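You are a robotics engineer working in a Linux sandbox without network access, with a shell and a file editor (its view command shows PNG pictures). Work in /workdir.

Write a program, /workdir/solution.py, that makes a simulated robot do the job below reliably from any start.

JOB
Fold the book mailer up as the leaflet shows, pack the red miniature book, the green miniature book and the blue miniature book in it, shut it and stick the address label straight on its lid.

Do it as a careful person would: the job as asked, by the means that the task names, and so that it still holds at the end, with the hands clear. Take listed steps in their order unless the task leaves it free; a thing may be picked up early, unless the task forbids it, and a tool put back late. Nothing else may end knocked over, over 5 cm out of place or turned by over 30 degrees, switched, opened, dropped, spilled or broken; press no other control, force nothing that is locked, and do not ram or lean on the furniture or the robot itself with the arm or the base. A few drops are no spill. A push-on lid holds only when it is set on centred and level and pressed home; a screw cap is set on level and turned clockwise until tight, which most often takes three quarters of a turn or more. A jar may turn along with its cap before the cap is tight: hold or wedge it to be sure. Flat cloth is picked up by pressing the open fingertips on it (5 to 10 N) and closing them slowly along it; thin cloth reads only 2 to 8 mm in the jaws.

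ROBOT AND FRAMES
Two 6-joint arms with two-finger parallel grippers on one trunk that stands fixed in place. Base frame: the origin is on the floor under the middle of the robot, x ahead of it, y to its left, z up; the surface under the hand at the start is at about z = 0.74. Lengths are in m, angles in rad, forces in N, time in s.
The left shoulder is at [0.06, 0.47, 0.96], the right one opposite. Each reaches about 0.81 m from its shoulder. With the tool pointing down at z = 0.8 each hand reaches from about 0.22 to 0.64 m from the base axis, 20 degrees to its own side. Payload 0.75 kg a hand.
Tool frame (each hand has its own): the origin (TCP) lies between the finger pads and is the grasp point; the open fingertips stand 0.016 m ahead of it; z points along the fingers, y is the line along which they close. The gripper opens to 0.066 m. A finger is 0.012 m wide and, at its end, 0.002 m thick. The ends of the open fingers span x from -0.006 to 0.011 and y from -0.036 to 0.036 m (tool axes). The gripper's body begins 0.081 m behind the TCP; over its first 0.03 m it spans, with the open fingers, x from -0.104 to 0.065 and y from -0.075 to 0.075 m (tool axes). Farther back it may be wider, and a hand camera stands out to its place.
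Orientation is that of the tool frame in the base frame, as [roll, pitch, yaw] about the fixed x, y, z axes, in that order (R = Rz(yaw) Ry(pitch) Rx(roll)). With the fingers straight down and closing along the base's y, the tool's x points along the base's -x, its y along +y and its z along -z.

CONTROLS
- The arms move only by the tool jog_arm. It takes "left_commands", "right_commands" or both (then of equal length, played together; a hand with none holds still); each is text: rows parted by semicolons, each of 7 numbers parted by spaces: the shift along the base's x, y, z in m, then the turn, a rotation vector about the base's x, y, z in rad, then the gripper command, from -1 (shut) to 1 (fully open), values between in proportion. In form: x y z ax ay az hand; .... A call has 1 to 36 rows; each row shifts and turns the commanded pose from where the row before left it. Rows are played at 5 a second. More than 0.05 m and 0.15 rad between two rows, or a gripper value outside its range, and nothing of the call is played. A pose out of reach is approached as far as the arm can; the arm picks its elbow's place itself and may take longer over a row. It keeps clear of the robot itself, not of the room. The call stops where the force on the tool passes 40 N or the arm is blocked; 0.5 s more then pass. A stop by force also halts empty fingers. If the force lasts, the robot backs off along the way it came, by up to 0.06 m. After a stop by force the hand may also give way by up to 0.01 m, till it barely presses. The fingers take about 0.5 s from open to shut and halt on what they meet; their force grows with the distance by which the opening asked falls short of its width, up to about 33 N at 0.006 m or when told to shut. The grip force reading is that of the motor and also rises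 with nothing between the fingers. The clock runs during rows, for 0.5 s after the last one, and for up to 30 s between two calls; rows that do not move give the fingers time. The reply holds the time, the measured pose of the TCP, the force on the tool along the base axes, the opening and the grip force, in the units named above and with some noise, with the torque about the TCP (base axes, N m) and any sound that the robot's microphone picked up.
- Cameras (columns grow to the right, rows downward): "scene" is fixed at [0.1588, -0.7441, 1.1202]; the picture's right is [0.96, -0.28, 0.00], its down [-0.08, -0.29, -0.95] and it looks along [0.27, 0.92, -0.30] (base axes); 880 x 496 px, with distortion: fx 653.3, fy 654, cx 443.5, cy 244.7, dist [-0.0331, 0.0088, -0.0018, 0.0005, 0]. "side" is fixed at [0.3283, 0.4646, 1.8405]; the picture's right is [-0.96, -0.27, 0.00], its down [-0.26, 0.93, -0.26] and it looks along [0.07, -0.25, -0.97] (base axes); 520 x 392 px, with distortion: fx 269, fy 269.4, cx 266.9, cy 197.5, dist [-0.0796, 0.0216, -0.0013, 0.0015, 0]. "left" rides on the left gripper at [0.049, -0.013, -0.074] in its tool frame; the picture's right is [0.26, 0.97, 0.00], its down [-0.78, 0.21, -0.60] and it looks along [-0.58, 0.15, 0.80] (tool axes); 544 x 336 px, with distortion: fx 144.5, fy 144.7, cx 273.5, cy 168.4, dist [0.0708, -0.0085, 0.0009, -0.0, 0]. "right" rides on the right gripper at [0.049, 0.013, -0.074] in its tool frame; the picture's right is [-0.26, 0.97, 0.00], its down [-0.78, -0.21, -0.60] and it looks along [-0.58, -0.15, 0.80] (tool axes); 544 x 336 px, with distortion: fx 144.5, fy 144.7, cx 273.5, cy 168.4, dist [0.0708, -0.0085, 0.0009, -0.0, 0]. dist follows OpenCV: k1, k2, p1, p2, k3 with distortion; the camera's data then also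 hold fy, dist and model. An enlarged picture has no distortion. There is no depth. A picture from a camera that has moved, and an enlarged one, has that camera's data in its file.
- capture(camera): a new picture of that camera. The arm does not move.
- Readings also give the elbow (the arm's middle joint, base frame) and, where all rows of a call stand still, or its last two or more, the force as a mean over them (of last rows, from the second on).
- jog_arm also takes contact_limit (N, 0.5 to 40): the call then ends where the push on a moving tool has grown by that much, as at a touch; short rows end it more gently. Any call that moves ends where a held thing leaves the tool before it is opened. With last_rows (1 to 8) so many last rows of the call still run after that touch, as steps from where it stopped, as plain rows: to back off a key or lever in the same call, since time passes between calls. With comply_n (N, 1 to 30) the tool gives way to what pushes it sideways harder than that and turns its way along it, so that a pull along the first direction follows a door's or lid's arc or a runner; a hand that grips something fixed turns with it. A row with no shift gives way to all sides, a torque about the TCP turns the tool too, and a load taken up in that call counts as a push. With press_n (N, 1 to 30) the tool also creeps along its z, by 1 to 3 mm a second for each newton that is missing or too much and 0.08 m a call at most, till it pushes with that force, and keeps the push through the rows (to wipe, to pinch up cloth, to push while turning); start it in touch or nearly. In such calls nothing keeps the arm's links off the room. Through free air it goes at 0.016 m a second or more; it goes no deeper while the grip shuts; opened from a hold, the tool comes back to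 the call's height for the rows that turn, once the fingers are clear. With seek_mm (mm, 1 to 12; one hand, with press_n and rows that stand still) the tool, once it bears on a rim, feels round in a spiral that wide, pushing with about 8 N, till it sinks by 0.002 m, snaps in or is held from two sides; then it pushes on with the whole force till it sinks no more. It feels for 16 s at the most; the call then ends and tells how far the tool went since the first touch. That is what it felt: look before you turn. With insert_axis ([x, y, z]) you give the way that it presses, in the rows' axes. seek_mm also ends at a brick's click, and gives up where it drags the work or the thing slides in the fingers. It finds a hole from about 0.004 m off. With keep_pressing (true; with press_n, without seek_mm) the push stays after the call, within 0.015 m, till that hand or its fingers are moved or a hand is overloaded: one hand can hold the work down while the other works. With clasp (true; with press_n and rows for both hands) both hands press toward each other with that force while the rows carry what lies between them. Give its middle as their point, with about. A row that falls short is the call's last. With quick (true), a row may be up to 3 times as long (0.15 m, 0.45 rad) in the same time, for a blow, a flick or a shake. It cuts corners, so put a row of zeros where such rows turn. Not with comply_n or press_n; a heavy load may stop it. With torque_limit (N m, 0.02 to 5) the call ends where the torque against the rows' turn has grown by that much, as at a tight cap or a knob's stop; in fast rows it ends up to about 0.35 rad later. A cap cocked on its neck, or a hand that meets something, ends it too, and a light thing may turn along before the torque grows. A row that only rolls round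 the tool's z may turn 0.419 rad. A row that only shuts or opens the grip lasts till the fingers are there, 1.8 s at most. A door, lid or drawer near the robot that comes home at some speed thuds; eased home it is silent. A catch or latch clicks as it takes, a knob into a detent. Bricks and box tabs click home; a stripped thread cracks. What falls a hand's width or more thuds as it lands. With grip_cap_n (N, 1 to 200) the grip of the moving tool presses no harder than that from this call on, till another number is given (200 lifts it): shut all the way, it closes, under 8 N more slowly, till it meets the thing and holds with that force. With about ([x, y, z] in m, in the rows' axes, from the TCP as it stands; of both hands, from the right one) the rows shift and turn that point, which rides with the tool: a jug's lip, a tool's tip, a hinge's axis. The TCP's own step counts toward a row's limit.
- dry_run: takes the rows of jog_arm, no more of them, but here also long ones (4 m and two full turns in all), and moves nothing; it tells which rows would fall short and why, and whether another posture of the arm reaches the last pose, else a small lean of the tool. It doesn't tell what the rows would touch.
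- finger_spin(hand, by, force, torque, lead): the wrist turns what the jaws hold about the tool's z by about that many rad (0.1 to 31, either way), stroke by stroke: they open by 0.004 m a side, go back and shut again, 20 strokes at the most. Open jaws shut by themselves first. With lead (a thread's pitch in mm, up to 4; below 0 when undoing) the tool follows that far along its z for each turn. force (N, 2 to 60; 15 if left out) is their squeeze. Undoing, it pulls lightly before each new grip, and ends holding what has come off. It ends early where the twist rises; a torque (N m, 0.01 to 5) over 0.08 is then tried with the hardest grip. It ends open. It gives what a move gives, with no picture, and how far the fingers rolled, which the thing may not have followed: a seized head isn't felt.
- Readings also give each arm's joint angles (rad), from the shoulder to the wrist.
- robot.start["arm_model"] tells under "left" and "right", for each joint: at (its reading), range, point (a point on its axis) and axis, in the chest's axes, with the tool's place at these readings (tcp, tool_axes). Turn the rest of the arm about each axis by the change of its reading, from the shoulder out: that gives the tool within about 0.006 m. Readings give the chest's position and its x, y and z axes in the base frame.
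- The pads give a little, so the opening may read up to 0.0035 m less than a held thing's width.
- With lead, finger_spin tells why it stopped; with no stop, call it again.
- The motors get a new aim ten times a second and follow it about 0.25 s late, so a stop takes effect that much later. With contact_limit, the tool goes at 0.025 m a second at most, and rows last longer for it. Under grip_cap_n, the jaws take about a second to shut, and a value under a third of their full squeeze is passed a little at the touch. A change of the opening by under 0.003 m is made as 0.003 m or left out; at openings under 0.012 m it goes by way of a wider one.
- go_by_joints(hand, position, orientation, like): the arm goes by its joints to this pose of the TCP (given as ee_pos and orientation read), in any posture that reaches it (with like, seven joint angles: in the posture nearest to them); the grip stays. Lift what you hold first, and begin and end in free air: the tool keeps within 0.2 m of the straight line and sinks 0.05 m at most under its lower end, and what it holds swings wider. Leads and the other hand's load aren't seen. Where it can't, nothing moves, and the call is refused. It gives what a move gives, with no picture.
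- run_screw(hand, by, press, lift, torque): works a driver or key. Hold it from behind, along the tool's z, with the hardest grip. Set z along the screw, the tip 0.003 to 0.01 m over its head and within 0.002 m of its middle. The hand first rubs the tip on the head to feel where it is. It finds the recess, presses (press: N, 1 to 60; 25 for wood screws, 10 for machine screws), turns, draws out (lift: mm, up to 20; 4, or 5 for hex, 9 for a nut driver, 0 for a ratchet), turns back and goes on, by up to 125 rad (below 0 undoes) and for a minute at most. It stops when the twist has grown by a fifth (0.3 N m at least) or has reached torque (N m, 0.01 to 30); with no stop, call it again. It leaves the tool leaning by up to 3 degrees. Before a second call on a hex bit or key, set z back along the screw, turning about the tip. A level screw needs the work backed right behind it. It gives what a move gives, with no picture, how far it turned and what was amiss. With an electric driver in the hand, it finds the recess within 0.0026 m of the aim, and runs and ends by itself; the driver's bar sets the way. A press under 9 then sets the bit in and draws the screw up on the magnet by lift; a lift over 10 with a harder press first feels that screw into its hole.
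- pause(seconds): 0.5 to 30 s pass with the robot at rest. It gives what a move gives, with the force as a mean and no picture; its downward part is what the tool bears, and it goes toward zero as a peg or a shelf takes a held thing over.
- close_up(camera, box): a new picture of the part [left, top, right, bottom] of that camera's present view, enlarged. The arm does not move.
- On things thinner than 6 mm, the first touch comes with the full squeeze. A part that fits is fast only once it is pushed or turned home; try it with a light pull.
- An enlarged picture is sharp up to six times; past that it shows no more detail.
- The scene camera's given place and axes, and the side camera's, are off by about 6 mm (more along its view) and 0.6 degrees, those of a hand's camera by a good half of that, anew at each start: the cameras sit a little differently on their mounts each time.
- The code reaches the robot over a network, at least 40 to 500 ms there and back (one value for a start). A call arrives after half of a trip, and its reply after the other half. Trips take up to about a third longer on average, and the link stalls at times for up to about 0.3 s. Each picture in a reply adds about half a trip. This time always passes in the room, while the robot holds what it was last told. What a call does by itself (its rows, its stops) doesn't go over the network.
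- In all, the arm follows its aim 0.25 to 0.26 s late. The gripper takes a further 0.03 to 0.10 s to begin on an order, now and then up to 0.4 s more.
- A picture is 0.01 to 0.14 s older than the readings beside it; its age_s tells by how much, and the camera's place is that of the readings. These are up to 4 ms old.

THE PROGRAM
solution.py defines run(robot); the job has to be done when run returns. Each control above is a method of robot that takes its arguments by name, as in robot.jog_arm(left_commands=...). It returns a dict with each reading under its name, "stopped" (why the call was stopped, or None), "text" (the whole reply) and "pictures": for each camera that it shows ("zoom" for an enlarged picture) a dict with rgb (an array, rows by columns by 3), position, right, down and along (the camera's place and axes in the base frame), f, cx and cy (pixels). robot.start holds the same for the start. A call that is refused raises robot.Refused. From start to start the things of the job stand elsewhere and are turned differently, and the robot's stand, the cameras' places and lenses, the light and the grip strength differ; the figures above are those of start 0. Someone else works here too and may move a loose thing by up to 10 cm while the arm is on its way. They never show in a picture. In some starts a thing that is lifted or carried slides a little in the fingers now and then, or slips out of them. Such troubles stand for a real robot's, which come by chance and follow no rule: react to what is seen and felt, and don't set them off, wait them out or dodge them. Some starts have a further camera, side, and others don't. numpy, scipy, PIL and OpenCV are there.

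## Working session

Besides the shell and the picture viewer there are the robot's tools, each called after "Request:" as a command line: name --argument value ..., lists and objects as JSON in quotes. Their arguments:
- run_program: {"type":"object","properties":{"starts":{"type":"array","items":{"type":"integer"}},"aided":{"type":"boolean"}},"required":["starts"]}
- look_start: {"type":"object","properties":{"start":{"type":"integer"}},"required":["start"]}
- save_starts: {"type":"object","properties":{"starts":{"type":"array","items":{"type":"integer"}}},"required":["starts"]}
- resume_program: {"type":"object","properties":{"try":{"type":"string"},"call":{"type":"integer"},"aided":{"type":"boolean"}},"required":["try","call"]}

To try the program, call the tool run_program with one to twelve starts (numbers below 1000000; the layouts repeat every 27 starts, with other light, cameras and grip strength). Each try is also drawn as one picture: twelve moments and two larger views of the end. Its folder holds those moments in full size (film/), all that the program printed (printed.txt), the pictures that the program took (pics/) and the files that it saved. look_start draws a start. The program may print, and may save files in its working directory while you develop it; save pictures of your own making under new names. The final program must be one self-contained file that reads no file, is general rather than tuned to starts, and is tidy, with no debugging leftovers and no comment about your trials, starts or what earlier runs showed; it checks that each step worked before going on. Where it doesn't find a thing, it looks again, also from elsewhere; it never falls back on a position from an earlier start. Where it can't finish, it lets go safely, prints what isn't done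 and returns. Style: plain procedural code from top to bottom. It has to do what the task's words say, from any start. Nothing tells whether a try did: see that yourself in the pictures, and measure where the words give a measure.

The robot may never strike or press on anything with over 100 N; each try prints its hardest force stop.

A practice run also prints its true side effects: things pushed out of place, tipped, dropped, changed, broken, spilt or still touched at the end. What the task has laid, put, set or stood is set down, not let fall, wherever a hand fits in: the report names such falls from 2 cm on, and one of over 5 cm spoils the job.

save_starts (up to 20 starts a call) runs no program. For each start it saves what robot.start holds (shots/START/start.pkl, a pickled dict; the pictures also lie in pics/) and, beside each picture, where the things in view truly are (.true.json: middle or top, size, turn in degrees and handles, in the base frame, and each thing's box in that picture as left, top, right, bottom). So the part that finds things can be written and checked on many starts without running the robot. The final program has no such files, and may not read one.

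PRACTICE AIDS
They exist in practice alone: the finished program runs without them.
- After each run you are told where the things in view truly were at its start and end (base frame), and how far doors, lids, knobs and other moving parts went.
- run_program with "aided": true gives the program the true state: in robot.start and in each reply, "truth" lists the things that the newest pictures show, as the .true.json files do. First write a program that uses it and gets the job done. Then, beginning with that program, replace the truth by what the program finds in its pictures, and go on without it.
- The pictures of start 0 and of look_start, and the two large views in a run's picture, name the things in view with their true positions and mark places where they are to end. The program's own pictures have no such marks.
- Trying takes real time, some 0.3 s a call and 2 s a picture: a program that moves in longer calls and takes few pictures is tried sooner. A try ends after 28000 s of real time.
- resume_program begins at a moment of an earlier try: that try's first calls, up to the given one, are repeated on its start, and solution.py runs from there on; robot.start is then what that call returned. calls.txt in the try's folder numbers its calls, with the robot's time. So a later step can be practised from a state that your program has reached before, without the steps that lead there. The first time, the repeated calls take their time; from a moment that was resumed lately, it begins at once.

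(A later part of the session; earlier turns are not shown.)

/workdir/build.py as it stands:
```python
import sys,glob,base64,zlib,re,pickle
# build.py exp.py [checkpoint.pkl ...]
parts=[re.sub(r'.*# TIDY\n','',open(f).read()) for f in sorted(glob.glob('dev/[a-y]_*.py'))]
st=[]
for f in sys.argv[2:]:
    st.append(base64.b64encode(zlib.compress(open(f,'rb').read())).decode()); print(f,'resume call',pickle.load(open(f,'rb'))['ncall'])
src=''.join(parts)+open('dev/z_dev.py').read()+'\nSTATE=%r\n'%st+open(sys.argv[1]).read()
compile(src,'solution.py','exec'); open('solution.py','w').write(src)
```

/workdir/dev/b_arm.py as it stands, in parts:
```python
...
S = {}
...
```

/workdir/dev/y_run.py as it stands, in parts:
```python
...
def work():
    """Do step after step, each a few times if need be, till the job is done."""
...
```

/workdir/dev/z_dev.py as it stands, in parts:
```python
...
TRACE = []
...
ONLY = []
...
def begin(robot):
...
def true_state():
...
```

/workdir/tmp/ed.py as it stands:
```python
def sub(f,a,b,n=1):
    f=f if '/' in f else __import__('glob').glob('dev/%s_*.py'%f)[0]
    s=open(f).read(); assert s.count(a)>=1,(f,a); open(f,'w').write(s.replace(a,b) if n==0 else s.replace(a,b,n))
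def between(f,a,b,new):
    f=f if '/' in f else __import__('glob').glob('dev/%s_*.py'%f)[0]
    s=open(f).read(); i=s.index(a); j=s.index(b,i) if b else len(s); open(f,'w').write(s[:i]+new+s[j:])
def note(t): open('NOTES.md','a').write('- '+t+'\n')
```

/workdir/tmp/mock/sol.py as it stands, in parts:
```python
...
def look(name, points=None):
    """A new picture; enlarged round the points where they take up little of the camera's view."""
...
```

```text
truly, parts that move: book mailer back wall turns from 90 (shut) to 0 (open) degrees: -0 at the start, -0 to 92.1 on the way, 87.2 at the end; book mailer right outer wall turns from 90 (shut) to 0 (open) degrees: -0 at the start, -0.1 to 14.5 on the way, 0 at the end; book mailer front wall turns from 90 (shut) to 0 (open) degrees: 0 at the start, 0 to 159.5 on the way, 86.7 at the end; book mailer right back ear turns from 90 (shut) to 0 (open) degrees: 0 at the start, -38 to 0.1 on the way, -13.4 at the end; book mailer right front ear turns from 90 (shut) to 0 (open) degrees: -0 at the start, -72.4 to -0 on the way, -33.6 at the end; book mailer right wall top turns from 90 (shut) to 0 (open) degrees: -0 at the start, -0.4 to 4.3 on the way, 0.7 at the end; book mailer right inner wall turns from 90 (shut) to 0 (open) degrees: -0 at the start, -0 to 1.2 on the way, 0.9 at the end; book mailer lid turns from 90 (shut) to 0 (open) degrees: -0 at the start, -7.8 to 2.8 on the way, -0.6 at the end
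not done: could not roll the left wall in

start 137: the program ran to its end; ended at 1078 s after 651 calls; force stops 0; side effects: none; picture: runs/116_start137/film.png
truly, at the start (base frame, m): book mailer middle [0.378, 0.107, 0.741], turned -117.0 degrees; miniature book middle [0.508, 0.493, 0.76], turned -131.0 degrees; book mailer inside top [0.382, 0.105, 0.743], turned -117.0 degrees; miniature book middle [0.594, 0.427, 0.76], turned -128.0 degrees; miniature book middle [0.68, 0.361, 0.76], turned -125.0 degrees; address label middle [0.358, -0.295, 0.815], turned -88.0 degrees; book mailer right outer wall middle [0.316, -0.013, 0.741], turned to -0.0 degrees (shut 90.0, open 0.0); book mailer right wall top middle [0.3, -0.044, 0.741], turned to -0.0 degrees (shut 90.0, open 0.0); book mailer right front ear middle [0.25, 0.035, 0.741], turned to -0.0 degrees (shut 90.0, open 0.0); book mailer right inner wall middle [0.285, -0.074, 0.741], turned to -0.0 degrees (shut 90.0, open 0.0); book mailer right back ear middle [0.395, -0.039, 0.741], turned to 0.0 degrees (shut 90.0, open 0.0); book mailer front wall middle [0.305, 0.145, 0.741], turned to 0.0 degrees (shut 90.0, open 0.0); book mailer back wall middle [0.452, 0.069, 0.741], turned to -0.0 degrees (shut 90.0, open 0.0); book mailer right lid wing middle [0.471, -0.071, 0.741], turned to 0.0 degrees (shut 90.0, open 0.0); book mailer left front ear middle [0.362, 0.253, 0.741], turned to -0.0 degrees (shut 90.0, open 0.0); book mailer left inner wall middle [0.472, 0.288, 0.741], turned to -0.0 degrees (shut 90.0, open 0.0)
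truly, at the end (base frame, m): book mailer middle [0.366, 0.093, 0.741], turned -92.0 degrees; miniature book middle [0.364, 0.034, 0.751], turned 88.0 degrees; book mailer inside top [0.37, 0.093, 0.743], turned -92.0 degrees; miniature book middle [0.37, 0.15, 0.751], turned -93.0 degrees; miniature book middle [0.37, 0.093, 0.751], turned -92.0 degrees; address label middle [0.361, 0.088, 0.804], turned -93.0 degrees; book mailer right wall top middle [0.362, -0.007, 0.804], turned to 91.0 degrees (shut 90.0, open 0.0); book mailer left wall top middle [0.37, 0.194, 0.805], turned to 83.9 degrees (shut 90.0, open 0.0); book mailer right outer wall middle [0.362, -0.01, 0.773], turned to 89.6 degrees (shut 90.0, open 0.0); book mailer right front ear middle [0.333, -0.005, 0.772], turned to 89.8 degrees (shut 90.0, open 0.0); book mailer right lid wing middle [0.364, 0.001, 0.779], turned to 89.5 degrees (shut 90.0, open 0.0); book mailer right inner wall middle [0.362, -0.003, 0.774], turned to 88.3 degrees (shut 90.0, open 0.0); book mailer left outer wall middle [0.37, 0.197, 0.773], turned to 89.6 degrees (shut 90.0, open 0.0); book mailer left lid wing middle [0.371, 0.186, 0.779], turned to 89.1 degrees (shut 90.0, open 0.0); book mailer left front ear middle [0.34, 0.195, 0.772], turned to 89.4 degrees (shut 90.0, open 0.0); book mailer right back ear middle [0.39, -0.008, 0.771], turned to 90.0 degrees (shut 90.0, open 0.0)
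truly, parts that move: book mailer right outer wall turns from 90 (shut) to 0 (open) degrees: -0 at the start, -0.4 to 90.5 on the way, 89.6 at the end; book mailer right wall top turns from 90 (shut) to 0 (open) degrees: -0 at the start, -0 to 98.8 on the way, 91 at the end; book mailer right front ear turns from 90 (shut) to 0 (open) degrees: -0 at the start, -78 to 172 on the way, 89.8 at the end; book mailer right inner wall turns from 90 (shut) to 0 (open) degrees: -0 at the start, -0 to 112 on the way, 88.3 at the end; book mailer right back ear turns from 90 (shut) to 0 (open) degrees: 0 at the start, -53.2 to 172 on the way, 90 at the end; book mailer front wall turns from 90 (shut) to 0 (open) degrees: 0 at the start, 0 to 161.2 on the way, 89.2 at the end; book mailer back wall turns from 90 (shut) to 0 (open) degrees: -0 at the start, -0 to 91.2 on the way, 91.2 at the end; book mailer right lid wing turns from 90 (shut) to 0 (open) degrees: 0 at the start, -44.7 to 172 on the way, 89.5 at the end
DONE

start 138: the program ran to its end; ended at 1030 s after 624 calls; force stops 0; side effects: none; picture: runs/116_start138/film.png
truly, at the start (base frame, m): book mailer middle [0.316, 0.017, 0.741], turned -103.0 degrees; miniature book middle [0.381, 0.541, 0.76], turned -170.0 degrees; book mailer inside top [0.32, 0.017, 0.743], turned -103.0 degrees; miniature book middle [0.405, 0.436, 0.76], turned -167.0 degrees; miniature book middle [0.43, 0.331, 0.76], turned -164.0 degrees; address label middle [0.35, -0.328, 0.815], turned -105.0 degrees; book mailer front wall middle [0.236, 0.036, 0.741], turned to 0.0 degrees (shut 90.0, open 0.0); book mailer back wall middle [0.398, -0.001, 0.741], turned to -0.0 degrees (shut 90.0, open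 0.0); book mailer right front ear middle [0.21, -0.084, 0.741], turned to -0.0 degrees (shut 90.0, open 0.0); book mailer right outer wall middle [0.287, -0.114, 0.741], turned to -0.0 degrees (shut 90.0, open 0.0); book mailer left front ear middle [0.263, 0.155, 0.741], turned to -0.0 degrees (shut 90.0, open 0.0); book mailer left outer wall middle [0.346, 0.149, 0.741], turned to -0.0 degrees (shut 90.0, open 0.0); book mailer right back ear middle [0.369, -0.12, 0.741], turned to 0.0 degrees (shut 90.0, open 0.0); book mailer right wall top middle [0.279, -0.148, 0.741], turned to -0.0 degrees (shut 90.0, open 0.0); book mailer left back ear middle [0.423, 0.119, 0.741], turned to 0.0 degrees (shut 90.0, open 0.0); book mailer left wall top middle [0.353, 0.183, 0.741], turned to -0.0 degrees (shut 90.0, open 0.0)
truly, at the end (base frame, m): book mailer middle [0.41, 0.073, 0.741], turned -89.0 degrees; miniature book middle [0.414, 0.015, 0.751], turned 91.0 degrees; book mailer inside top [0.414, 0.073, 0.743], turned -89.0 degrees; miniature book middle [0.414, 0.126, 0.751], turned 92.0 degrees; miniature book middle [0.415, 0.071, 0.751], turned -88.0 degrees; address label middle [0.407, 0.064, 0.804], turned -87.0 degrees; book mailer right wall top middle [0.412, -0.027, 0.804], turned to 94.5 degrees (shut 90.0, open 0.0); book mailer left wall top middle [0.407, 0.173, 0.804], turned to 94.5 degrees (shut 90.0, open 0.0); book mailer right outer wall middle [0.412, -0.03, 0.773], turned to 89.6 degrees (shut 90.0, open 0.0); book mailer right front ear middle [0.382, -0.027, 0.772], turned to 89.6 degrees (shut 90.0, open 0.0); book mailer right lid wing middle [0.413, -0.019, 0.779], turned to 89.5 degrees (shut 90.0, open 0.0); book mailer right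 inner wall middle [0.412, -0.023, 0.773], turned to 84.9 degrees (shut 90.0, open 0.0); book mailer right back ear middle [0.44, -0.026, 0.771], turned to 89.9 degrees (shut 90.0, open 0.0); book mailer left outer wall middle [0.407, 0.177, 0.773], turned to 89.6 degrees (shut 90.0, open 0.0); book mailer left lid wing middle [0.409, 0.166, 0.779], turned to 89.0 degrees (shut 90.0, open 0.0); book mailer left front ear middle [0.378, 0.173, 0.772], turned to 89.5 degrees (shut 90.0, open 0.0)
truly, parts that move: book mailer front wall turns from 90 (shut) to 0 (open) degrees: 0 at the start, 0 to 160.9 on the way, 89.2 at the end; book mailer back wall turns from 90 (shut) to 0 (open) degrees: -0 at the start, -0 to 91.2 on the way, 91.2 at the end; book mailer right front ear turns from 90 (shut) to 0 (open) degrees: -0 at the start, -77 to 172 on the way, 89.6 at the end; book mailer right outer wall turns from 90 (shut) to 0 (open) degrees: -0 at the start, -0 to 90.5 on the way, 89.6 at the end; book mailer left front ear turns from 90 (shut) to 0 (open) degrees: -0 at the start, -77 to 172 on the way, 89.5 at the end; book mailer left outer wall turns from 90 (shut) to 0 (open) degrees: -0 at the start, -0 to 90.6 on the way, 89.6 at the end; book mailer right back ear turns from 90 (shut) to 0 (open) degrees: 0 at the start, -57.3 to 172 on the way, 89.9 at the end; book mailer right wall top turns from 90 (shut) to 0 (open) degrees: -0 at the start, -0 to 98.7 on the way, 94.5 at the end
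DONE

start 140: the program ran to its end; ended at 1204 s after 646 calls; force stops 0; side effects: none; picture: runs/116_start140/film.png
truly, at the start (base frame, m): book mailer middle [0.307, 0.048, 0.741], turned -121.0 degrees; miniature book middle [0.54, 0.433, 0.76], turned 91.0 degrees; book mailer inside top [0.311, 0.046, 0.743], turned -121.0 degrees; miniature book middle [0.432, 0.426, 0.76], turned 94.0 degrees; miniature book middle [0.324, 0.42, 0.76], turned 97.0 degrees; address label middle [0.324, -0.312, 0.815], turned -63.0 degrees; book mailer front wall middle [0.236, 0.09, 0.741], turned to 0.0 degrees (shut 90.0, open 0.0); book mailer back wall middle [0.379, 0.006, 0.741], turned to -0.0 degrees (shut 90.0, open 0.0); book mailer right outer wall middle [0.238, -0.068, 0.741], turned to -0.0 degrees (shut 90.0, open 0.0); book mailer right front ear middle [0.175, -0.016, 0.741], turned to -0.0 degrees (shut 90.0, open 0.0); book mailer right back ear middle [0.315, -0.099, 0.741], turned to 0.0 degrees (shut 90.0, open 0.0); book mailer right wall top middle [0.221, -0.098, 0.741], turned to -0.0 degrees (shut 90.0, open 0.0); book mailer left outer wall middle [0.376, 0.164, 0.741], turned to -0.0 degrees (shut 90.0, open 0.0); book mailer right inner wall middle [0.203, -0.127, 0.741], turned to -0.0 degrees (shut 90.0, open 0.0); book mailer left front ear middle [0.3, 0.195, 0.741], turned to -0.0 degrees (shut 90.0, open 0.0); book board middle [0.432, 0.426, 0.746], turned 94.0 degrees
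truly, at the end (base frame, m): book mailer middle [0.363, 0.095, 0.741], turned -89.0 degrees; miniature book middle [0.361, 0.038, 0.751], turned -89.0 degrees; book mailer inside top [0.367, 0.095, 0.743], turned -89.0 degrees; miniature book middle [0.369, 0.152, 0.751], turned -89.0 degrees; miniature book middle [0.365, 0.095, 0.751], turned -89.0 degrees; address label middle [0.36, 0.091, 0.804], turned -89.0 degrees; book mailer right wall top middle [0.364, -0.005, 0.804], turned to 94.7 degrees (shut 90.0, open 0.0); book mailer left wall top middle [0.361, 0.195, 0.805], turned to 84.4 degrees (shut 90.0, open 0.0); book mailer right outer wall middle [0.364, -0.009, 0.773], turned to 89.6 degrees (shut 90.0, open 0.0); book mailer right front ear middle [0.335, -0.006, 0.772], turned to 89.5 degrees (shut 90.0, open 0.0); book mailer right lid wing middle [0.366, 0.004, 0.779], turned to 93.5 degrees (shut 90.0, open 0.0); book mailer right inner wall middle [0.364, -0.001, 0.773], turned to 84.6 degrees (shut 90.0, open 0.0); book mailer left outer wall middle [0.361, 0.198, 0.773], turned to 89.6 degrees (shut 90.0, open 0.0); book mailer left lid wing middle [0.363, 0.187, 0.779], turned to 89.1 degrees (shut 90.0, open 0.0); book mailer right back ear middle [0.393, -0.005, 0.771], turned to 89.5 degrees (shut 90.0, open 0.0); book mailer left front ear middle [0.332, 0.195, 0.772], turned to 89.4 degrees (shut 90.0, open 0.0)
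truly, parts that move: book mailer front wall turns from 90 (shut) to 0 (open) degrees: 0 at the start, 0 to 149.7 on the way, 89.2 at the end; book mailer back wall turns from 90 (shut) to 0 (open) degrees: -0 at the start, -0 to 92.7 on the way, 91.2 at the end; book mailer right outer wall turns from 90 (shut) to 0 (open) degrees: -0 at the start, -0.2 to 90.5 on the way, 89.6 at the end; book mailer right front ear turns from 90 (shut) to 0 (open) degrees: -0 at the start, -38.1 to 172 on the way, 89.5 at the end; book mailer right back ear turns from 90 (shut) to 0 (open) degrees: 0 at the start, -70.3 to 172 on the way, 89.5 at the end; book mailer right wall top turns from 90 (shut) to 0 (open) degrees: -0 at the start, -0.5 to 98.8 on the way, 94.7 at the end; book mailer left outer wall turns from 90 (shut) to 0 (open) degrees: -0 at the start, -0 to 90.7 on the way, 89.6 at the end; book mailer right inner wall turns from 90 (shut) to 0 (open) degrees: -0 at the start, -0 to 110.2 on the way, 84.6 at the end
DONE

start 141: the program ran to its end; ended at 1108 s after 676 calls; force stops 0; side effects: none; picture: runs/116_start141/film.png
truly, at the start (base frame, m): book mailer middle [0.322, 0.104, 0.741], turned -83.0 degrees; miniature book middle [0.261, 0.534, 0.76], turned -87.0 degrees; book mailer inside top [0.326, 0.105, 0.743], turned -83.0 degrees; miniature book middle [0.368, 0.546, 0.76], turned -84.0 degrees; miniature book middle [0.476, 0.558, 0.76], turned -81.0 degrees; address label middle [0.261, -0.261, 0.815], turned -61.0 degrees; book mailer front wall middle [0.24, 0.094, 0.741], turned to 0.0 degrees (shut 90.0, open 0.0); book mailer right front ear middle [0.257, -0.028, 0.741], turned to -0.0 degrees (shut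 90.0, open 0.0); book mailer right outer wall middle [0.339, -0.03, 0.741], turned to -0.0 degrees (shut 90.0, open 0.0); book mailer right wall top middle [0.344, -0.064, 0.741], turned to -0.0 degrees (shut 90.0, open 0.0); book mailer back wall middle [0.405, 0.115, 0.741], turned to -0.0 degrees (shut 90.0, open 0.0); book mailer right back ear middle [0.419, -0.007, 0.741], turned to 0.0 degrees (shut 90.0, open 0.0); book mailer right inner wall middle [0.348, -0.098, 0.741], turned to -0.0 degrees (shut 90.0, open 0.0); book mailer left front ear middle [0.226, 0.215, 0.741], turned to -0.0 degrees (shut 90.0, open 0.0); book mailer left outer wall middle [0.305, 0.238, 0.741], turned to -0.0 degrees (shut 90.0, open 0.0); book mailer lid middle [0.485, 0.125, 0.741], turned to -0.0 degrees (shut 90.0, open 0.0)
truly, at the end (base frame, m): book mailer middle [0.378, 0.093, 0.741], turned -89.0 degrees; miniature book middle [0.382, 0.03, 0.751], turned 90.0 degrees; book mailer inside top [0.382, 0.093, 0.743], turned -89.0 degrees; miniature book middle [0.387, 0.141, 0.751], turned 91.0 degrees; miniature book middle [0.383, 0.085, 0.751], turned 89.0 degrees; address label middle [0.373, 0.09, 0.804], turned -88.0 degrees; book mailer right wall top middle [0.38, -0.007, 0.804], turned to 94.2 degrees (shut 90.0, open 0.0); book mailer left wall top middle [0.376, 0.194, 0.805], turned to 88.7 degrees (shut 90.0, open 0.0); book mailer right outer wall middle [0.38, -0.01, 0.773], turned to 89.6 degrees (shut 90.0, open 0.0); book mailer right lid wing middle [0.381, 0.001, 0.779], turned to 89.1 degrees (shut 90.0, open 0.0); book mailer right front ear middle [0.351, -0.007, 0.772], turned to 90.0 degrees (shut 90.0, open 0.0); book mailer left outer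 wall middle [0.376, 0.197, 0.773], turned to 89.6 degrees (shut 90.0, open 0.0); book mailer left lid wing middle [0.377, 0.186, 0.779], turned to 89.1 degrees (shut 90.0, open 0.0); book mailer right inner wall middle [0.38, -0.003, 0.773], turned to 85.1 degrees (shut 90.0, open 0.0); book mailer left front ear middle [0.346, 0.193, 0.772], turned to 89.4 degrees (shut 90.0, open 0.0); book mailer left inner wall middle [0.376, 0.19, 0.774], turned to 90.6 degrees (shut 90.0, open 0.0)
truly, parts that move: book mailer front wall turns from 90 (shut) to 0 (open) degrees: 0 at the start, 0 to 158.8 on the way, 89.2 at the end; book mailer right front ear turns from 90 (shut) to 0 (open) degrees: -0 at the start, -70 to 172 on the way, 90 at the end; book mailer right outer wall turns from 90 (shut) to 0 (open) degrees: -0 at the start, -0 to 90.5 on the way, 89.6 at the end; book mailer right wall top turns from 90 (shut) to 0 (open) degrees: -0 at the start, -0.4 to 98.8 on the way, 94.2 at the end; book mailer back wall turns from 90 (shut) to 0 (open) degrees: -0 at the start, -0 to 91.8 on the way, 91.1 at the end; book mailer right back ear turns from 90 (shut) to 0 (open) degrees: 0 at the start, -51.2 to 172 on the way, 90 at the end; book mailer right inner wall turns from 90 (shut) to 0 (open) degrees: -0 at the start, -0 to 110.4 on the way, 85.1 at the end; book mailer left front ear turns from 90 (shut) to 0 (open) degrees: -0 at the start, -70 to 172 on the way, 89.4 at the end
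DONE

start 143: the program ran to its end; ended at 1211 s after 648 calls; force stops 0; side effects: none; picture: runs/116_start143/film.png
truly, at the start (base frame, m): book mailer middle [0.326, 0.057, 0.741], turned -127.0 degrees; miniature book middle [0.624, 0.411, 0.76], turned 79.0 degrees; book mailer inside top [0.329, 0.054, 0.743], turned -127.0 degrees; miniature book middle [0.517, 0.427, 0.76], turned 82.0 degrees; miniature book middle [0.41, 0.442, 0.76], turned 85.0 degrees; address label middle [0.32, -0.327, 0.815], turned -110.0 degrees; book mailer right outer wall middle [0.245, -0.052, 0.741], turned to -0.0 degrees (shut 90.0, open 0.0); book mailer right front ear middle [0.187, 0.007, 0.741], turned to -0.0 degrees (shut 90.0, open 0.0); book mailer right back ear middle [0.318, -0.09, 0.741], turned to 0.0 degrees (shut 90.0, open 0.0); book mailer front wall middle [0.26, 0.106, 0.741], turned to 0.0 degrees (shut 90.0, open 0.0); book mailer right wall top middle [0.224, -0.08, 0.741], turned to -0.0 degrees (shut 90.0, open 0.0); book mailer back wall middle [0.393, 0.007, 0.741], turned to -0.0 degrees (shut 90.0, open 0.0); book mailer right inner wall middle [0.204, -0.107, 0.741], turned to -0.0 degrees (shut 90.0, open 0.0); book mailer right lid wing middle [0.389, -0.134, 0.741], turned to 0.0 degrees (shut 90.0, open 0.0); book mailer lid middle [0.458, -0.042, 0.741], turned to -0.0 degrees (shut 90.0, open 0.0); book mailer left outer wall middle [0.407, 0.165, 0.741], turned to -0.0 degrees (shut 90.0, open 0.0)
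truly, at the end (base frame, m): book mailer middle [0.419, 0.069, 0.741], turned -88.0 degrees; miniature book middle [0.426, 0.012, 0.751], turned 94.0 degrees; book mailer inside top [0.423, 0.069, 0.743], turned -88.0 degrees; miniature book middle [0.424, 0.126, 0.751], turned -85.0 degrees; miniature book middle [0.426, 0.068, 0.751], turned -88.0 degrees; address label middle [0.417, 0.059, 0.804], turned -88.0 degrees; book mailer left wall top middle [0.416, 0.17, 0.805], turned to 88.9 degrees (shut 90.0, open 0.0); book mailer right wall top middle [0.422, -0.031, 0.804], turned to 94.1 degrees (shut 90.0, open 0.0); book mailer left outer wall middle [0.415, 0.173, 0.773], turned to 89.6 degrees (shut 90.0, open 0.0); book mailer left lid wing middle [0.417, 0.162, 0.779], turned to 89.1 degrees (shut 90.0, open 0.0); book mailer left front ear middle [0.386, 0.169, 0.772], turned to 89.5 degrees (shut 90.0, open 0.0); book mailer right outer wall middle [0.422, -0.034, 0.773], turned to 89.6 degrees (shut 90.0, open 0.0); book mailer left inner wall middle [0.416, 0.166, 0.774], turned to 90.4 degrees (shut 90.0, open 0.0); book mailer right lid wing middle [0.423, -0.023, 0.779], turned to 89.1 degrees (shut 90.0, open 0.0); book mailer right front ear middle [0.392, -0.031, 0.772], turned to 89.8 degrees (shut 90.0, open 0.0); book mailer right inner wall middle [0.422, -0.027, 0.773], turned to 85.2 degrees (shut 90.0, open 0.0)
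truly, parts that move: book mailer right outer wall turns from 90 (shut) to 0 (open) degrees: -0 at the start, -0 to 90.5 on the way, 89.6 at the end; book mailer right front ear turns from 90 (shut) to 0 (open) degrees: -0 at the start, -75.8 to 172 on the way, 89.8 at the end; book mailer right back ear turns from 90 (shut) to 0 (open) degrees: 0 at the start, -64.1 to 172 on the way, 89.9 at the end; book mailer front wall turns from 90 (shut) to 0 (open) degrees: 0 at the start, 0 to 160.5 on the way, 89.2 at the end; book mailer right wall top turns from 90 (shut) to 0 (open) degrees: -0 at the start, -0.5 to 98.8 on the way, 94.1 at the end; book mailer back wall turns from 90 (shut) to 0 (open) degrees: -0 at the start, -0 to 92.4 on the way, 91.2 at the end; book mailer right inner wall turns from 90 (shut) to 0 (open) degrees: -0 at the start, -0 to 110.1 on the way, 85.2 at the end; book mailer right lid wing turns from 90 (shut) to 0 (open) degrees: 0 at the start, -15.6 to 172 on the way, 89.1 at the end
DONE

start 145: the program ran to its end; ended at 1086 s after 619 calls; force stops 0; side effects: none; picture: runs/116_start145/film.png
truly, at the start (base frame, m): book mailer middle [0.326, 0.066, 0.741], turned -85.0 degrees; miniature book middle [0.419, 0.426, 0.76], turned -118.0 degrees; book mailer inside top [0.33, 0.067, 0.743], turned -85.0 degrees; miniature book middle [0.517, 0.38, 0.76], turned -115.0 degrees; miniature book middle [0.615, 0.335, 0.76], turned -112.0 degrees; address label middle [0.27, -0.302, 0.815], turned -80.0 degrees; book mailer left inner wall middle [0.31, 0.27, 0.741], turned to -0.0 degrees (shut 90.0, open 0.0); book mailer left wall top middle [0.313, 0.236, 0.741], turned to -0.0 degrees (shut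 90.0, open 0.0); book mailer left outer wall middle [0.316, 0.201, 0.741], turned to -0.0 degrees (shut 90.0, open 0.0); book mailer left back ear middle [0.398, 0.195, 0.741], turned to 0.0 degrees (shut 90.0, open 0.0); book mailer front wall middle [0.244, 0.06, 0.741], turned to 0.0 degrees (shut 90.0, open 0.0); book mailer right front ear middle [0.255, -0.062, 0.741], turned to -0.0 degrees (shut 90.0, open 0.0); book mailer right outer wall middle [0.337, -0.068, 0.741], turned to -0.0 degrees (shut 90.0, open 0.0); book mailer left front ear middle [0.235, 0.182, 0.741], turned to -0.0 degrees (shut 90.0, open 0.0); book mailer left lid wing middle [0.481, 0.194, 0.741], turned to 0.0 degrees (shut 90.0, open 0.0); book mailer right wall top middle [0.34, -0.103, 0.741], turned to -0.0 degrees (shut 90.0, open 0.0)
truly, at the end (base frame, m): book mailer middle [0.379, 0.067, 0.741], turned -88.0 degrees; miniature book middle [0.384, 0.013, 0.751], turned 91.0 degrees; book mailer inside top [0.383, 0.067, 0.743], turned -88.0 degrees; miniature book middle [0.379, 0.123, 0.751], turned 90.0 degrees; miniature book middle [0.381, 0.068, 0.751], turned -90.0 degrees; address label middle [0.376, 0.06, 0.804], turned -89.0 degrees; book mailer right wall top middle [0.382, -0.033, 0.804], turned to 94.7 degrees (shut 90.0, open 0.0); book mailer left wall top middle [0.376, 0.167, 0.804], turned to 94.5 degrees (shut 90.0, open 0.0); book mailer right outer wall middle [0.382, -0.036, 0.773], turned to 89.6 degrees (shut 90.0, open 0.0); book mailer right lid wing middle [0.383, -0.025, 0.779], turned to 90.3 degrees (shut 90.0, open 0.0); book mailer right front ear middle [0.352, -0.034, 0.772], turned to 89.4 degrees (shut 90.0, open 0.0); book mailer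 left outer wall middle [0.376, 0.171, 0.773], turned to 89.6 degrees (shut 90.0, open 0.0); book mailer right inner wall middle [0.382, -0.029, 0.773], turned to 84.6 degrees (shut 90.0, open 0.0); book mailer left lid wing middle [0.378, 0.16, 0.779], turned to 89.0 degrees (shut 90.0, open 0.0); book mailer left front ear middle [0.347, 0.166, 0.772], turned to 89.4 degrees (shut 90.0, open 0.0); book mailer left inner wall middle [0.376, 0.163, 0.773], turned to 84.8 degrees (shut 90.0, open 0.0)
truly, parts that move: book mailer left inner wall turns from 90 (shut) to 0 (open) degrees: -0 at the start, -0 to 111.4 on the way, 84.8 at the end; book mailer left wall top turns from 90 (shut) to 0 (open) degrees: -0 at the start, -0.5 to 98.5 on the way, 94.5 at the end; book mailer left outer wall turns from 90 (shut) to 0 (open) degrees: -0 at the start, -0 to 90.5 on the way, 89.6 at the end; book mailer left back ear turns from 90 (shut) to 0 (open) degrees: 0 at the start, -58 to 172 on the way, 89.5 at the end; book mailer front wall turns from 90 (shut) to 0 (open) degrees: 0 at the start, 0 to 160.2 on the way, 89.2 at the end; book mailer right front ear turns from 90 (shut) to 0 (open) degrees: -0 at the start, -74.8 to 172 on the way, 89.4 at the end; book mailer right outer wall turns from 90 (shut) to 0 (open) degrees: -0 at the start, -0 to 90.4 on the way, 89.6 at the end; book mailer left front ear turns from 90 (shut) to 0 (open) degrees: -0 at the start, -74.8 to 172 on the way, 89.4 at the end
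DONE

start 147: the program ran to its end; ended at 1055 s after 662 calls; force stops 0; side effects: none; picture: runs/116_start147/film.png
truly, at the start (base frame, m): book mailer middle [0.306, -0.029, 0.741], turned -104.0 degrees; miniature book middle [0.358, 0.368, 0.76], turned -66.0 degrees; book mailer inside top [0.31, -0.029, 0.743], turned -104.0 degrees; miniature book middle [0.454, 0.417, 0.76], turned -63.0 degrees; miniature book middle [0.549, 0.467, 0.76], turned -60.0 degrees; address label middle [0.257, -0.362, 0.815], turned -73.0 degrees; book mailer front wall middle [0.226, -0.009, 0.741], turned to 0.0 degrees (shut 90.0, open 0.0); book mailer back wall middle [0.387, -0.049, 0.741], turned to -0.0 degrees (shut 90.0, open 0.0); book mailer left front ear middle [0.257, 0.11, 0.741], turned to -0.0 degrees (shut 90.0, open 0.0); book mailer left outer wall middle [0.339, 0.103, 0.741], turned to -0.0 degrees (shut 90.0, open 0.0); book mailer right front ear middle [0.198, -0.128, 0.741], turned to -0.0 degrees (shut 90.0, open 0.0); book mailer right outer wall middle [0.274, -0.16, 0.741], turned to -0.0 degrees (shut 90.0, open 0.0); book mailer left back ear middle [0.415, 0.071, 0.741], turned to 0.0 degrees (shut 90.0, open 0.0); book mailer left wall top middle [0.347, 0.136, 0.741], turned to -0.0 degrees (shut 90.0, open 0.0); book mailer right back ear middle [0.356, -0.167, 0.741], turned to 0.0 degrees (shut 90.0, open 0.0); book mailer right wall top middle [0.265, -0.193, 0.741], turned to -0.0 degrees (shut 90.0, open 0.0)
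truly, at the end (base frame, m): book mailer middle [0.398, 0.047, 0.741], turned -89.0 degrees; miniature book middle [0.398, -0.008, 0.751], turned 90.0 degrees; book mailer inside top [0.402, 0.047, 0.743], turned -89.0 degrees; miniature book middle [0.403, 0.102, 0.751], turned 90.0 degrees; miniature book middle [0.403, 0.047, 0.751], turned 90.0 degrees; address label middle [0.397, 0.037, 0.804], turned -88.0 degrees; book mailer left wall top middle [0.397, 0.147, 0.804], turned to 90.9 degrees (shut 90.0, open 0.0); book mailer right wall top middle [0.399, -0.053, 0.804], turned to 94.0 degrees (shut 90.0, open 0.0); book mailer left outer wall middle [0.397, 0.15, 0.773], turned to 89.6 degrees (shut 90.0, open 0.0); book mailer left front ear middle [0.367, 0.147, 0.772], turned to 89.5 degrees (shut 90.0, open 0.0); book mailer left lid wing middle [0.398, 0.139, 0.779], turned to 89.1 degrees (shut 90.0, open 0.0); book mailer left inner wall middle [0.397, 0.143, 0.774], turned to 88.5 degrees (shut 90.0, open 0.0); book mailer right outer wall middle [0.399, -0.057, 0.773], turned to 89.6 degrees (shut 90.0, open 0.0); book mailer right lid wing middle [0.401, -0.046, 0.779], turned to 89.1 degrees (shut 90.0, open 0.0); book mailer right front ear middle [0.37, -0.054, 0.772], turned to 89.5 degrees (shut 90.0, open 0.0); book mailer right inner wall middle [0.399, -0.05, 0.773], turned to 85.4 degrees (shut 90.0, open 0.0)
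truly, parts that move: book mailer front wall turns from 90 (shut) to 0 (open) degrees: 0 at the start, 0 to 160.7 on the way, 89.2 at the end; book mailer back wall turns from 90 (shut) to 0 (open) degrees: -0 at the start, -0 to 91.9 on the way, 91.2 at the end; book mailer left front ear turns from 90 (shut) to 0 (open) degrees: -0 at the start, -76.6 to 172 on the way, 89.5 at the end; book mailer left outer wall turns from 90 (shut) to 0 (open) degrees: -0 at the start, -0.4 to 90.5 on the way, 89.6 at the end; book mailer right front ear turns from 90 (shut) to 0 (open) degrees: -0 at the start, -76.6 to 172 on the way, 89.5 at the end; book mailer right outer wall turns from 90 (shut) to 0 (open) degrees: -0 at the start, -0.4 to 90.5 on the way, 89.6 at the end; book mailer left back ear turns from 90 (shut) to 0 (open) degrees: 0 at the start, -59.1 to 172 on the way, 89.5 at the end; book mailer left wall top turns from 90 (shut) to 0 (open) degrees: -0 at the start, -0.3 to 98.7 on the way, 90.9 at the end
DONE

start 149: the program ran to its end; ended at 1064 s after 650 calls; force stops 0; side effects: none; picture: runs/116_start149/film.png
truly, at the start (base frame, m): book mailer middle [0.326, 0.143, 0.741], turned -125.0 degrees; miniature book middle [0.395, 0.483, 0.76], turned -101.0 degrees; book mailer inside top [0.329, 0.141, 0.743], turned -125.0 degrees; miniature book middle [0.502, 0.469, 0.76], turned -98.0 degrees; miniature book middle [0.609, 0.454, 0.76], turned -95.0 degrees; address label middle [0.401, -0.266, 0.815], turned -87.0 degrees; book mailer right back ear middle [0.324, -0.004, 0.741], turned to 0.0 degrees (shut 90.0, open 0.0); book mailer right lid wing middle [0.396, -0.045, 0.741], turned to 0.0 degrees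 (shut 90.0, open 0.0); book mailer back wall middle [0.394, 0.096, 0.741], turned to -0.0 degrees (shut 90.0, open 0.0); book mailer right outer wall middle [0.249, 0.032, 0.741], turned to -0.0 degrees (shut 90.0, open 0.0); book mailer lid middle [0.461, 0.049, 0.741], turned to -0.0 degrees (shut 90.0, open 0.0); book mailer right wall top middle [0.23, 0.003, 0.741], turned to -0.0 degrees (shut 90.0, open 0.0); book mailer right inner wall middle [0.21, -0.025, 0.741], turned to -0.0 degrees (shut 90.0, open 0.0); book board middle [0.502, 0.469, 0.746], turned -98.0 degrees; book mailer tuck flap middle [0.525, 0.005, 0.741], turned to -0.0 degrees (shut 90.0, open 0.0); book mailer right front ear middle [0.189, 0.088, 0.741], turned to -0.0 degrees (shut 90.0, open 0.0)
truly, at the end (base frame, m): book mailer middle [0.358, 0.104, 0.741], turned -88.0 degrees; miniature book middle [0.363, 0.043, 0.751], turned 91.0 degrees; book mailer inside top [0.362, 0.104, 0.743], turned -88.0 degrees; miniature book middle [0.363, 0.155, 0.751], turned 90.0 degrees; miniature book middle [0.36, 0.1, 0.751], turned -88.0 degrees; address label middle [0.358, 0.095, 0.804], turned -89.0 degrees; book mailer right wall top middle [0.362, 0.004, 0.804], turned to 94.2 degrees (shut 90.0, open 0.0); book mailer left wall top middle [0.355, 0.204, 0.804], turned to 94.0 degrees (shut 90.0, open 0.0); book mailer right outer wall middle [0.362, 0.001, 0.773], turned to 89.6 degrees (shut 90.0, open 0.0); book mailer right front ear middle [0.333, 0.003, 0.772], turned to 89.5 degrees (shut 90.0, open 0.0); book mailer right lid wing middle [0.363, 0.012, 0.779], turned to 89.1 degrees (shut 90.0, open 0.0); book mailer right inner wall middle [0.362, 0.008, 0.773], turned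 to 85.1 degrees (shut 90.0, open 0.0); book mailer left outer wall middle [0.355, 0.207, 0.773], turned to 89.6 degrees (shut 90.0, open 0.0); book mailer left lid wing middle [0.357, 0.196, 0.779], turned to 89.0 degrees (shut 90.0, open 0.0); book mailer left front ear middle [0.326, 0.203, 0.772], turned to 89.4 degrees (shut 90.0, open 0.0); book mailer left inner wall middle [0.355, 0.2, 0.773], turned to 85.3 degrees (shut 90.0, open 0.0)
truly, parts that move: book mailer right back ear turns from 90 (shut) to 0 (open) degrees: 0 at the start, -65.3 to 172 on the way, 89.6 at the end; book mailer right lid wing turns from 90 (shut) to 0 (open) degrees: 0 at the start, -15.2 to 172 on the way, 89.1 at the end; book mailer back wall turns from 90 (shut) to 0 (open) degrees: -0 at the start, -0 to 91.9 on the way, 91.2 at the end; book mailer right outer wall turns from 90 (shut) to 0 (open) degrees: -0 at the start, -0 to 90.5 on the way, 89.6 at the end; book mailer lid turns from 90 (shut) to 0 (open) degrees: -0 at the start, -16.3 to 91.5 on the way, 91.5 at the end; book mailer right wall top turns from 90 (shut) to 0 (open) degrees: -0 at the start, -0.4 to 99 on the way, 94.2 at the end; book mailer right inner wall turns from 90 (shut) to 0 (open) degrees: -0 at the start, -0 to 110.7 on the way, 85.1 at the end; book mailer tuck flap turns from 90 (shut) to 0 (open) degrees: -0 at the start, -0.4 to 131.2 on the way, 88.1 at the end
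DONE

start 151: the program ran to its end; ended at 1191 s after 634 calls; force stops 0; side effects: none; picture: runs/116_start151/film.png
truly, at the start (base frame, m): book mailer middle [0.322, -0.029, 0.741], turned -100.0 degrees; miniature book middle [0.626, 0.434, 0.76], turned 101.0 degrees; book mailer inside top [0.326, -0.03, 0.743], turned -100.0 degrees; miniature book middle [0.521, 0.408, 0.76], turned 104.0 degrees; miniature book middle [0.416, 0.382, 0.76], turned 107.0 degrees; address label middle [0.321, -0.351, 0.815], turned -95.0 degrees; book mailer left inner wall middle [0.359, 0.171, 0.741], turned to -0.0 degrees (shut 90.0, open 0.0); book mailer front wall middle [0.241, -0.014, 0.741], turned to 0.0 degrees (shut 90.0, open 0.0); book mailer left wall top middle [0.353, 0.138, 0.741], turned to -0.0 degrees (shut 90.0, open 0.0); book mailer back wall middle [0.404, -0.044, 0.741], turned to -0.0 degrees (shut 90.0, open 0.0); book mailer left outer wall middle [0.346, 0.104, 0.741], turned to -0.0 degrees (shut 90.0, open 0.0); book mailer right front ear middle [0.22, -0.135, 0.741], turned to -0.0 degrees (shut 90.0, open 0.0); book board middle [0.521, 0.408, 0.746], turned 104.0 degrees; book mailer left front ear middle [0.264, 0.106, 0.741], turned to -0.0 degrees (shut 90.0, open 0.0); book mailer right outer wall middle [0.298, -0.162, 0.741], turned to -0.0 degrees (shut 90.0, open 0.0); book mailer left back ear middle [0.424, 0.077, 0.741], turned to 0.0 degrees (shut 90.0, open 0.0)
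truly, at the end (base frame, m): book mailer middle [0.395, 0.071, 0.741], turned -90.0 degrees; miniature book middle [0.395, 0.015, 0.751], turned 90.0 degrees; book mailer inside top [0.399, 0.071, 0.743], turned -90.0 degrees; miniature book middle [0.4, 0.127, 0.751], turned -90.0 degrees; miniature book middle [0.398, 0.072, 0.751], turned -90.0 degrees; address label middle [0.391, 0.066, 0.804], turned -90.0 degrees; book mailer right wall top middle [0.395, -0.029, 0.804], turned to 94.0 degrees (shut 90.0, open 0.0); book mailer left wall top middle [0.395, 0.171, 0.804], turned to 93.9 degrees (shut 90.0, open 0.0); book mailer right outer wall middle [0.395, -0.032, 0.773], turned to 89.6 degrees (shut 90.0, open 0.0); book mailer right front ear middle [0.366, -0.029, 0.772], turned to 89.6 degrees (shut 90.0, open 0.0); book mailer right lid wing middle [0.396, -0.021, 0.779], turned to 89.1 degrees (shut 90.0, open 0.0); book mailer left outer wall middle [0.395, 0.175, 0.773], turned to 89.6 degrees (shut 90.0, open 0.0); book mailer right inner wall middle [0.395, -0.025, 0.773], turned to 85.3 degrees (shut 90.0, open 0.0); book mailer left lid wing middle [0.397, 0.164, 0.779], turned to 89.0 degrees (shut 90.0, open 0.0); book mailer left front ear middle [0.366, 0.171, 0.772], turned to 89.5 degrees (shut 90.0, open 0.0); book mailer left inner wall middle [0.395, 0.168, 0.773], turned to 85.5 degrees (shut 90.0, open 0.0)
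truly, parts that move: book mailer left inner wall turns from 90 (shut) to 0 (open) degrees: -0 at the start, -0 to 111 on the way, 85.5 at the end; book mailer front wall turns from 90 (shut) to 0 (open) degrees: 0 at the start, 0 to 160.6 on the way, 89.2 at the end; book mailer left wall top turns from 90 (shut) to 0 (open) degrees: -0 at the start, -0.4 to 98.9 on the way, 93.9 at the end; book mailer back wall turns from 90 (shut) to 0 (open) degrees: -0 at the start, -0 to 92.4 on the way, 91.2 at the end; book mailer left outer wall turns from 90 (shut) to 0 (open) degrees: -0 at the start, -0 to 90.4 on the way, 89.6 at the end; book mailer right front ear turns from 90 (shut) to 0 (open) degrees: -0 at the start, -76.2 to 172 on the way, 89.6 at the end; book mailer left front ear turns from 90 (shut) to 0 (open) degrees: -0 at the start, -76.2 to 172 on the way, 89.5 at the end; book mailer right outer wall turns from 90 (shut) to 0 (open) degrees: -0 at the start, -0 to 90.5 on the way, 89.6 at the end
DONE
```

```bash
cd /workdir && python3 - <<'E'
exec(open('tmp/ed.py').read())
note('run116 (dev, unaided 129,135-138,140,141,143,145,147,149,151): 11/12; 136 failed left roll (inner 71, top 2; 7 stops to 64N)')
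E
sed -n '/raise the left wall/,$p' runs/116_start136/out.txt | cut -c1-210 | head -70; grep -h "trying\|#[2-9]" runs/116_start1{29,35,37,38,40,41,43,45,47,49,51}/out.txt | cut -c1-130
```

```text
>> raise the left wall [193, 307s] 392,50,-91 B89 F87 LBE95 LFE101 LW-13 RBE-17 RFE-37
   plan raise_stances left 12 None
    ~ 196 raise_flap/c m[0,0,0] n137 s0.76 
    ~ 204 raise_flap m[0,1,0] n136 s0.64 LO47 LT27 LI0 LW-24
>> roll the left wall in [204, 328s] 393,50,-91 B86 F87 LBE96 LFE101 LO47 LT27 LW-24 RBE-16 RFE-37
   plan roll_stances left 19 [390.  50. -85.]
    ~ 209 roll_flap/bring m[-5,0,0] n148 s0.65 tilt0
   plan roll_stances left 18 None
    ~ 212 roll_flap/c m[0,1,0] n98 s0.70 
   squeezed 9.2
   stroke 8
   stroke 12
   stroke 16
   stroke 16
   top pressed 102.51054511557251 [102.7 -23.5  65.4]
    ~ 250 roll_flap m[-1,-4,1] n346 s0.58 B84 LO68 LT90 LI90
>> roll the left wall in #2 [250, 402s] 386,56,-84 B84 F89 LBE90 LFE90 LI90 LO68 LT90 LW-25 RBE-15 RFE-35 RW-5
   plan roll_stances left 19 [390.  40. -80.]
    ~ 256 ing/carry/steady_front/c m[0,-1,0] n184 s0.50 
    ~ 262 roll_flap/bring m[3,2,1] n168 s0.61 tilt1
   plan roll_stances left 17 None
    ~ 265 roll_flap/c m[-3,0,0] n123 s0.71 
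   squeezed 9.2
   stroke 8
   stroke 12
   stroke 16
   stroke 16
   STOP 289 roll_flap:1787 stopped in row 1 (left hand): th {'left': 1} ('l', [103, -27, 2], [-2.6, 0.7, 2.2], [49, 36, 98, 1, 47, -121])
   top pressed 102.96691216214619 [102.8 -22.6  65.6]
    ~ 305 roll_flap m[-4,-4,1] n333 s0.65 B83 LO74 LT50 LI45
>> roll the left wall in #3 [305, 487s] 388,43,-79 B83 F89 LBE90 LFE90 LI45 LO74 LT50 LW-25 RBE-14 RFE-35
   plan roll_stances left 21 None
    ~ 311 roll_flap/steady_front/c m[-1,0,0] n172 s0.60 
    ~ 316 roll_flap/c m[0,2,0] n98 s0.75 
   squeezed 9.2
   stroke 8
   stroke 12
   stroke 16
   stroke 16
   top pressed 103.1490544070138 [103.6 -22.7  64.9]
    ~ 357 roll_flap m[-1,-3,1] n292 s0.63 B85 LO52 LT51 LI46
>> roll the left wall in #4 [357, 571s] 387,46,-78 B85 F89 LBE90 LFE90 LI46 LO52 LT51 LW-25 RBE-14 RFE-35
   plan roll_stances left 23 None
    ~ 363 roll_flap/steady_front/c m[-3,-4,1] n193 s0.65 
    ~ 368 roll_flap/c m[0,2,0] n101 s0.84 
   squeezed 49.7
   squeezed 49.5
   squeezed 49.7
   squeezed 49.5
   stroke 8
   stroke 12
   stroke 16
   STOP 399 roll_flap:1786 stopped in row 9 (left hand): th {'left': 9} ('l', [105, -29, 8], [0.3, -2.2, 2.0], [50, 33, 102, 1, 46, -118])
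   stroke 16
   top pressed 99.12549703349909 [107.2 -26.4  49.8]
    ~ 420 roll_flap m[-6,0,1] n307 s0.56 B86 LO39 LT46 LI11
>> raise the left wall #2 [420, 672s] 383,54,-75 B86 F89 LBE90 LFE90 LI11 LO39 LT46 LW-25 RBE-14 RFE-35
   plan raise_stances left 17 None
    ~ 426 aise_flap/steady_front/c m[-2,-3,1] n177 s0.57 
    ~ 431 raise_flap/c m[1,1,-1] n65 s0.60 
   STOP 433 raise_flap:1701 stopped in row 8 (left hand): th {'left': 8} ('l', [207, -32, 16], [-0.3, 0.2, -0.7], [29, 17, 143, 91, 21, -40])
trying to raise the left wall: stopped in row 8 (left hand): the force on the tool passed its limit at 45 N (the readings are from after the stop); the commanded pose is now the measured one
    ~ 445 look_afresh m[0,0,0] n403 s0.67 tilt0 B83 F78 LO39 LT46 LI11 LBE107 LFE96 RO2 RT-0 RI-1 RBE-13 RFE-32
>> raise the left wall #3 [445, 714s] 382,53,-75 B83 F78 LBE107 LFE96 LI11 LO39 LT46 LW-24 RBE-13 RFE-32
   plan raise_stances left 17 None
    ~ 449 aise_flap/steady_front/c m[0,0,0] n220 s0.73 
    ~ 454 raise_flap/c m[1,3,0] n101 s0.73 
   STOP 456 raise_flap:1701 stopped in row 8 (left hand): th {'left': 8} ('l', [211, -32, 16], [5.4, -4.0, -2.9], [28, 18, 142, 90, 22, -42])
trying to raise the left wall: stopped in row 8 (left hand): the force on the tool passed its limit at 64 N (the readings are from after the stop); the commanded pose is now the measured one
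    ~ 468 look_afresh m[-3,2,0] n388 s0.68 tilt0 B82 F80 LO39 LT46 LI11 LBE105 LFE98 RO2 RT-0 RI-1 RBE-12 RFE-32
trying to raise the front wall: the mailer does not look as expected
>> raise the front wall #2 [112, 189s] 346,60,-89 B33 F10 LW11
>> fold the right wing in #2 [545, 1031s] 364,95,-94 B90 F90 LW104 RW19
trying to pack the red book: the book is not in the hand
>> pack the red book #2 [348, 568s] 364,96,-91 B87 F90 LW-14 RW-18
```

```bash
cd /workdir && cat > exp/t.py <<'E'
def run(robot):
    global STOP
    STOP = lambda name, n: name != 'roll the left wall in' or n == 2
    robot = begin(robot)
    S['gauge'] = (S['box'].copy(), S['box'].copy())
    S['truth'] = []; look('side' if 'side' in S['lens'] else 'scene'); S['gauge'] = (S['box'].copy(), true_state()[0])
    TRACE.extend(['left', 'right', 'left top', 'left inner', 'left back ear', 'left front ear']); ONLY.extend(['left', 'back', 'front', 'base'])
    try:
        work()
    except SystemExit: pass
E
python3 build.py exp/t.py runs/116_start136/ck_204.pkl; ls runs/116_start136/ck*
```

```text
runs/116_start136/ck_204.pkl resume call 204
runs/116_start136/ck_032.pkl
runs/116_start136/ck_082.pkl
runs/116_start136/ck_158.pkl
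runs/116_start136/ck_182.pkl
runs/116_start136/ck_193.pkl
runs/116_start136/ck_204.pkl
runs/116_start136/ck_250.pkl
runs/116_start136/ck_305.pkl
runs/116_start136/ck_357.pkl
runs/116_start136/ck_420.pkl
runs/116_start136/ck_445.pkl
runs/116_start136/ck_468.pkl
runs/116_start136/ck_493.pkl
runs/116_start136/ck_518.pkl
```

Request:
resume_program --try "116_start136" --call 204 --aided true

```text
start 136: the program ran to its end; ended at 414 s after 173 calls; force stops 0; side effects: none; picture: runs/117_start136/film.png
truly, at the start (base frame, m): book mailer middle [0.299, 0.062, 0.741], turned -113.0 degrees; miniature book middle [0.384, 0.587, 0.76], turned -166.0 degrees; book mailer inside top [0.302, 0.06, 0.743], turned -113.0 degrees; miniature book middle [0.415, 0.484, 0.76], turned -163.0 degrees; miniature book middle [0.446, 0.38, 0.76], turned -160.0 degrees; address label middle [0.335, -0.321, 0.815], turned -54.0 degrees; book mailer back wall middle [0.375, 0.03, 0.741], turned to -0.0 degrees (shut 90.0, open 0.0); book mailer right outer wall middle [0.246, -0.063, 0.741], turned to -0.0 degrees (shut 90.0, open 0.0); book mailer front wall middle [0.222, 0.094, 0.741], turned to 0.0 degrees (shut 90.0, open 0.0); book mailer right back ear middle [0.326, -0.083, 0.741], turned to 0.0 degrees (shut 90.0, open 0.0); book mailer right front ear middle [0.176, -0.019, 0.741], turned to -0.0 degrees (shut 90.0, open 0.0); book mailer right wall top middle [0.233, -0.095, 0.741], turned to -0.0 degrees (shut 90.0, open 0.0); book mailer right inner wall middle [0.219, -0.126, 0.741], turned to -0.0 degrees (shut 90.0, open 0.0); book mailer lid middle [0.45, -0.002, 0.741], turned to -0.0 degrees (shut 90.0, open 0.0); book mailer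 left outer wall middle [0.351, 0.186, 0.741], turned to -0.0 degrees (shut 90.0, open 0.0); book mailer right lid wing middle [0.405, -0.108, 0.741], turned to 0.0 degrees (shut 90.0, open 0.0)
truly, at the end (base frame, m): book mailer middle [0.385, 0.056, 0.741], turned -84.0 degrees; miniature book middle [0.384, 0.587, 0.76], turned -166.0 degrees; book mailer inside top [0.389, 0.057, 0.743], turned -84.0 degrees; miniature book middle [0.415, 0.484, 0.76], turned -163.0 degrees; miniature book middle [0.446, 0.38, 0.76], turned -160.0 degrees; address label middle [0.335, -0.321, 0.815], turned -54.0 degrees; book mailer left lid wing middle [0.433, 0.176, 0.854], turned to -14.2 degrees (shut 90.0, open 0.0); book mailer right lid wing middle [0.452, -0.052, 0.854], turned to 0.1 degrees (shut 90.0, open 0.0); book mailer left wall top middle [0.375, 0.156, 0.805], turned to 80.3 degrees (shut 90.0, open 0.0); book mailer left outer wall middle [0.374, 0.159, 0.773], turned to 89.6 degrees (shut 90.0, open 0.0); book mailer left inner wall middle [0.375, 0.152, 0.775], turned to 99.0 degrees (shut 90.0, open 0.0); book mailer left front ear middle [0.345, 0.153, 0.772], turned to 89.5 degrees (shut 90.0, open 0.0); book mailer left back ear middle [0.404, 0.159, 0.772], turned to 89.6 degrees (shut 90.0, open 0.0); book mailer right inner wall middle [0.407, -0.146, 0.743], turned to 0.4 degrees (shut 90.0, open 0.0); book mailer right front ear middle [0.333, -0.068, 0.771], turned to -36.1 degrees (shut 90.0, open 0.0); book mailer right wall top middle [0.403, -0.113, 0.742], turned to -0.4 degrees (shut 90.0, open 0.0)
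truly, parts that move: book mailer back wall turns from 90 (shut) to 0 (open) degrees: -0 at the start, -0 to 89.4 on the way, 88.5 at the end; book mailer right outer wall turns from 90 (shut) to 0 (open) degrees: -0 at the start, -0 to 3.5 on the way, 0.8 at the end; book mailer front wall turns from 90 (shut) to 0 (open) degrees: 0 at the start, 0 to 159.5 on the way, 88.3 at the end; book mailer right back ear turns from 90 (shut) to 0 (open) degrees: 0 at the start, -38 to 0.1 on the way, -14.6 at the end; book mailer right front ear turns from 90 (shut) to 0 (open) degrees: -0 at the start, -72.4 to -0 on the way, -36.1 at the end; book mailer right wall top turns from 90 (shut) to 0 (open) degrees: -0 at the start, -0.4 to 0.1 on the way, -0.4 at the end; book mailer right inner wall turns from 90 (shut) to 0 (open) degrees: -0 at the start, -0 to 0.4 on the way, 0.4 at the end; book mailer lid turns from 90 (shut) to 0 (open) degrees: -0 at the start, -7.8 to 2.8 on the way, -0.3 at the end
```

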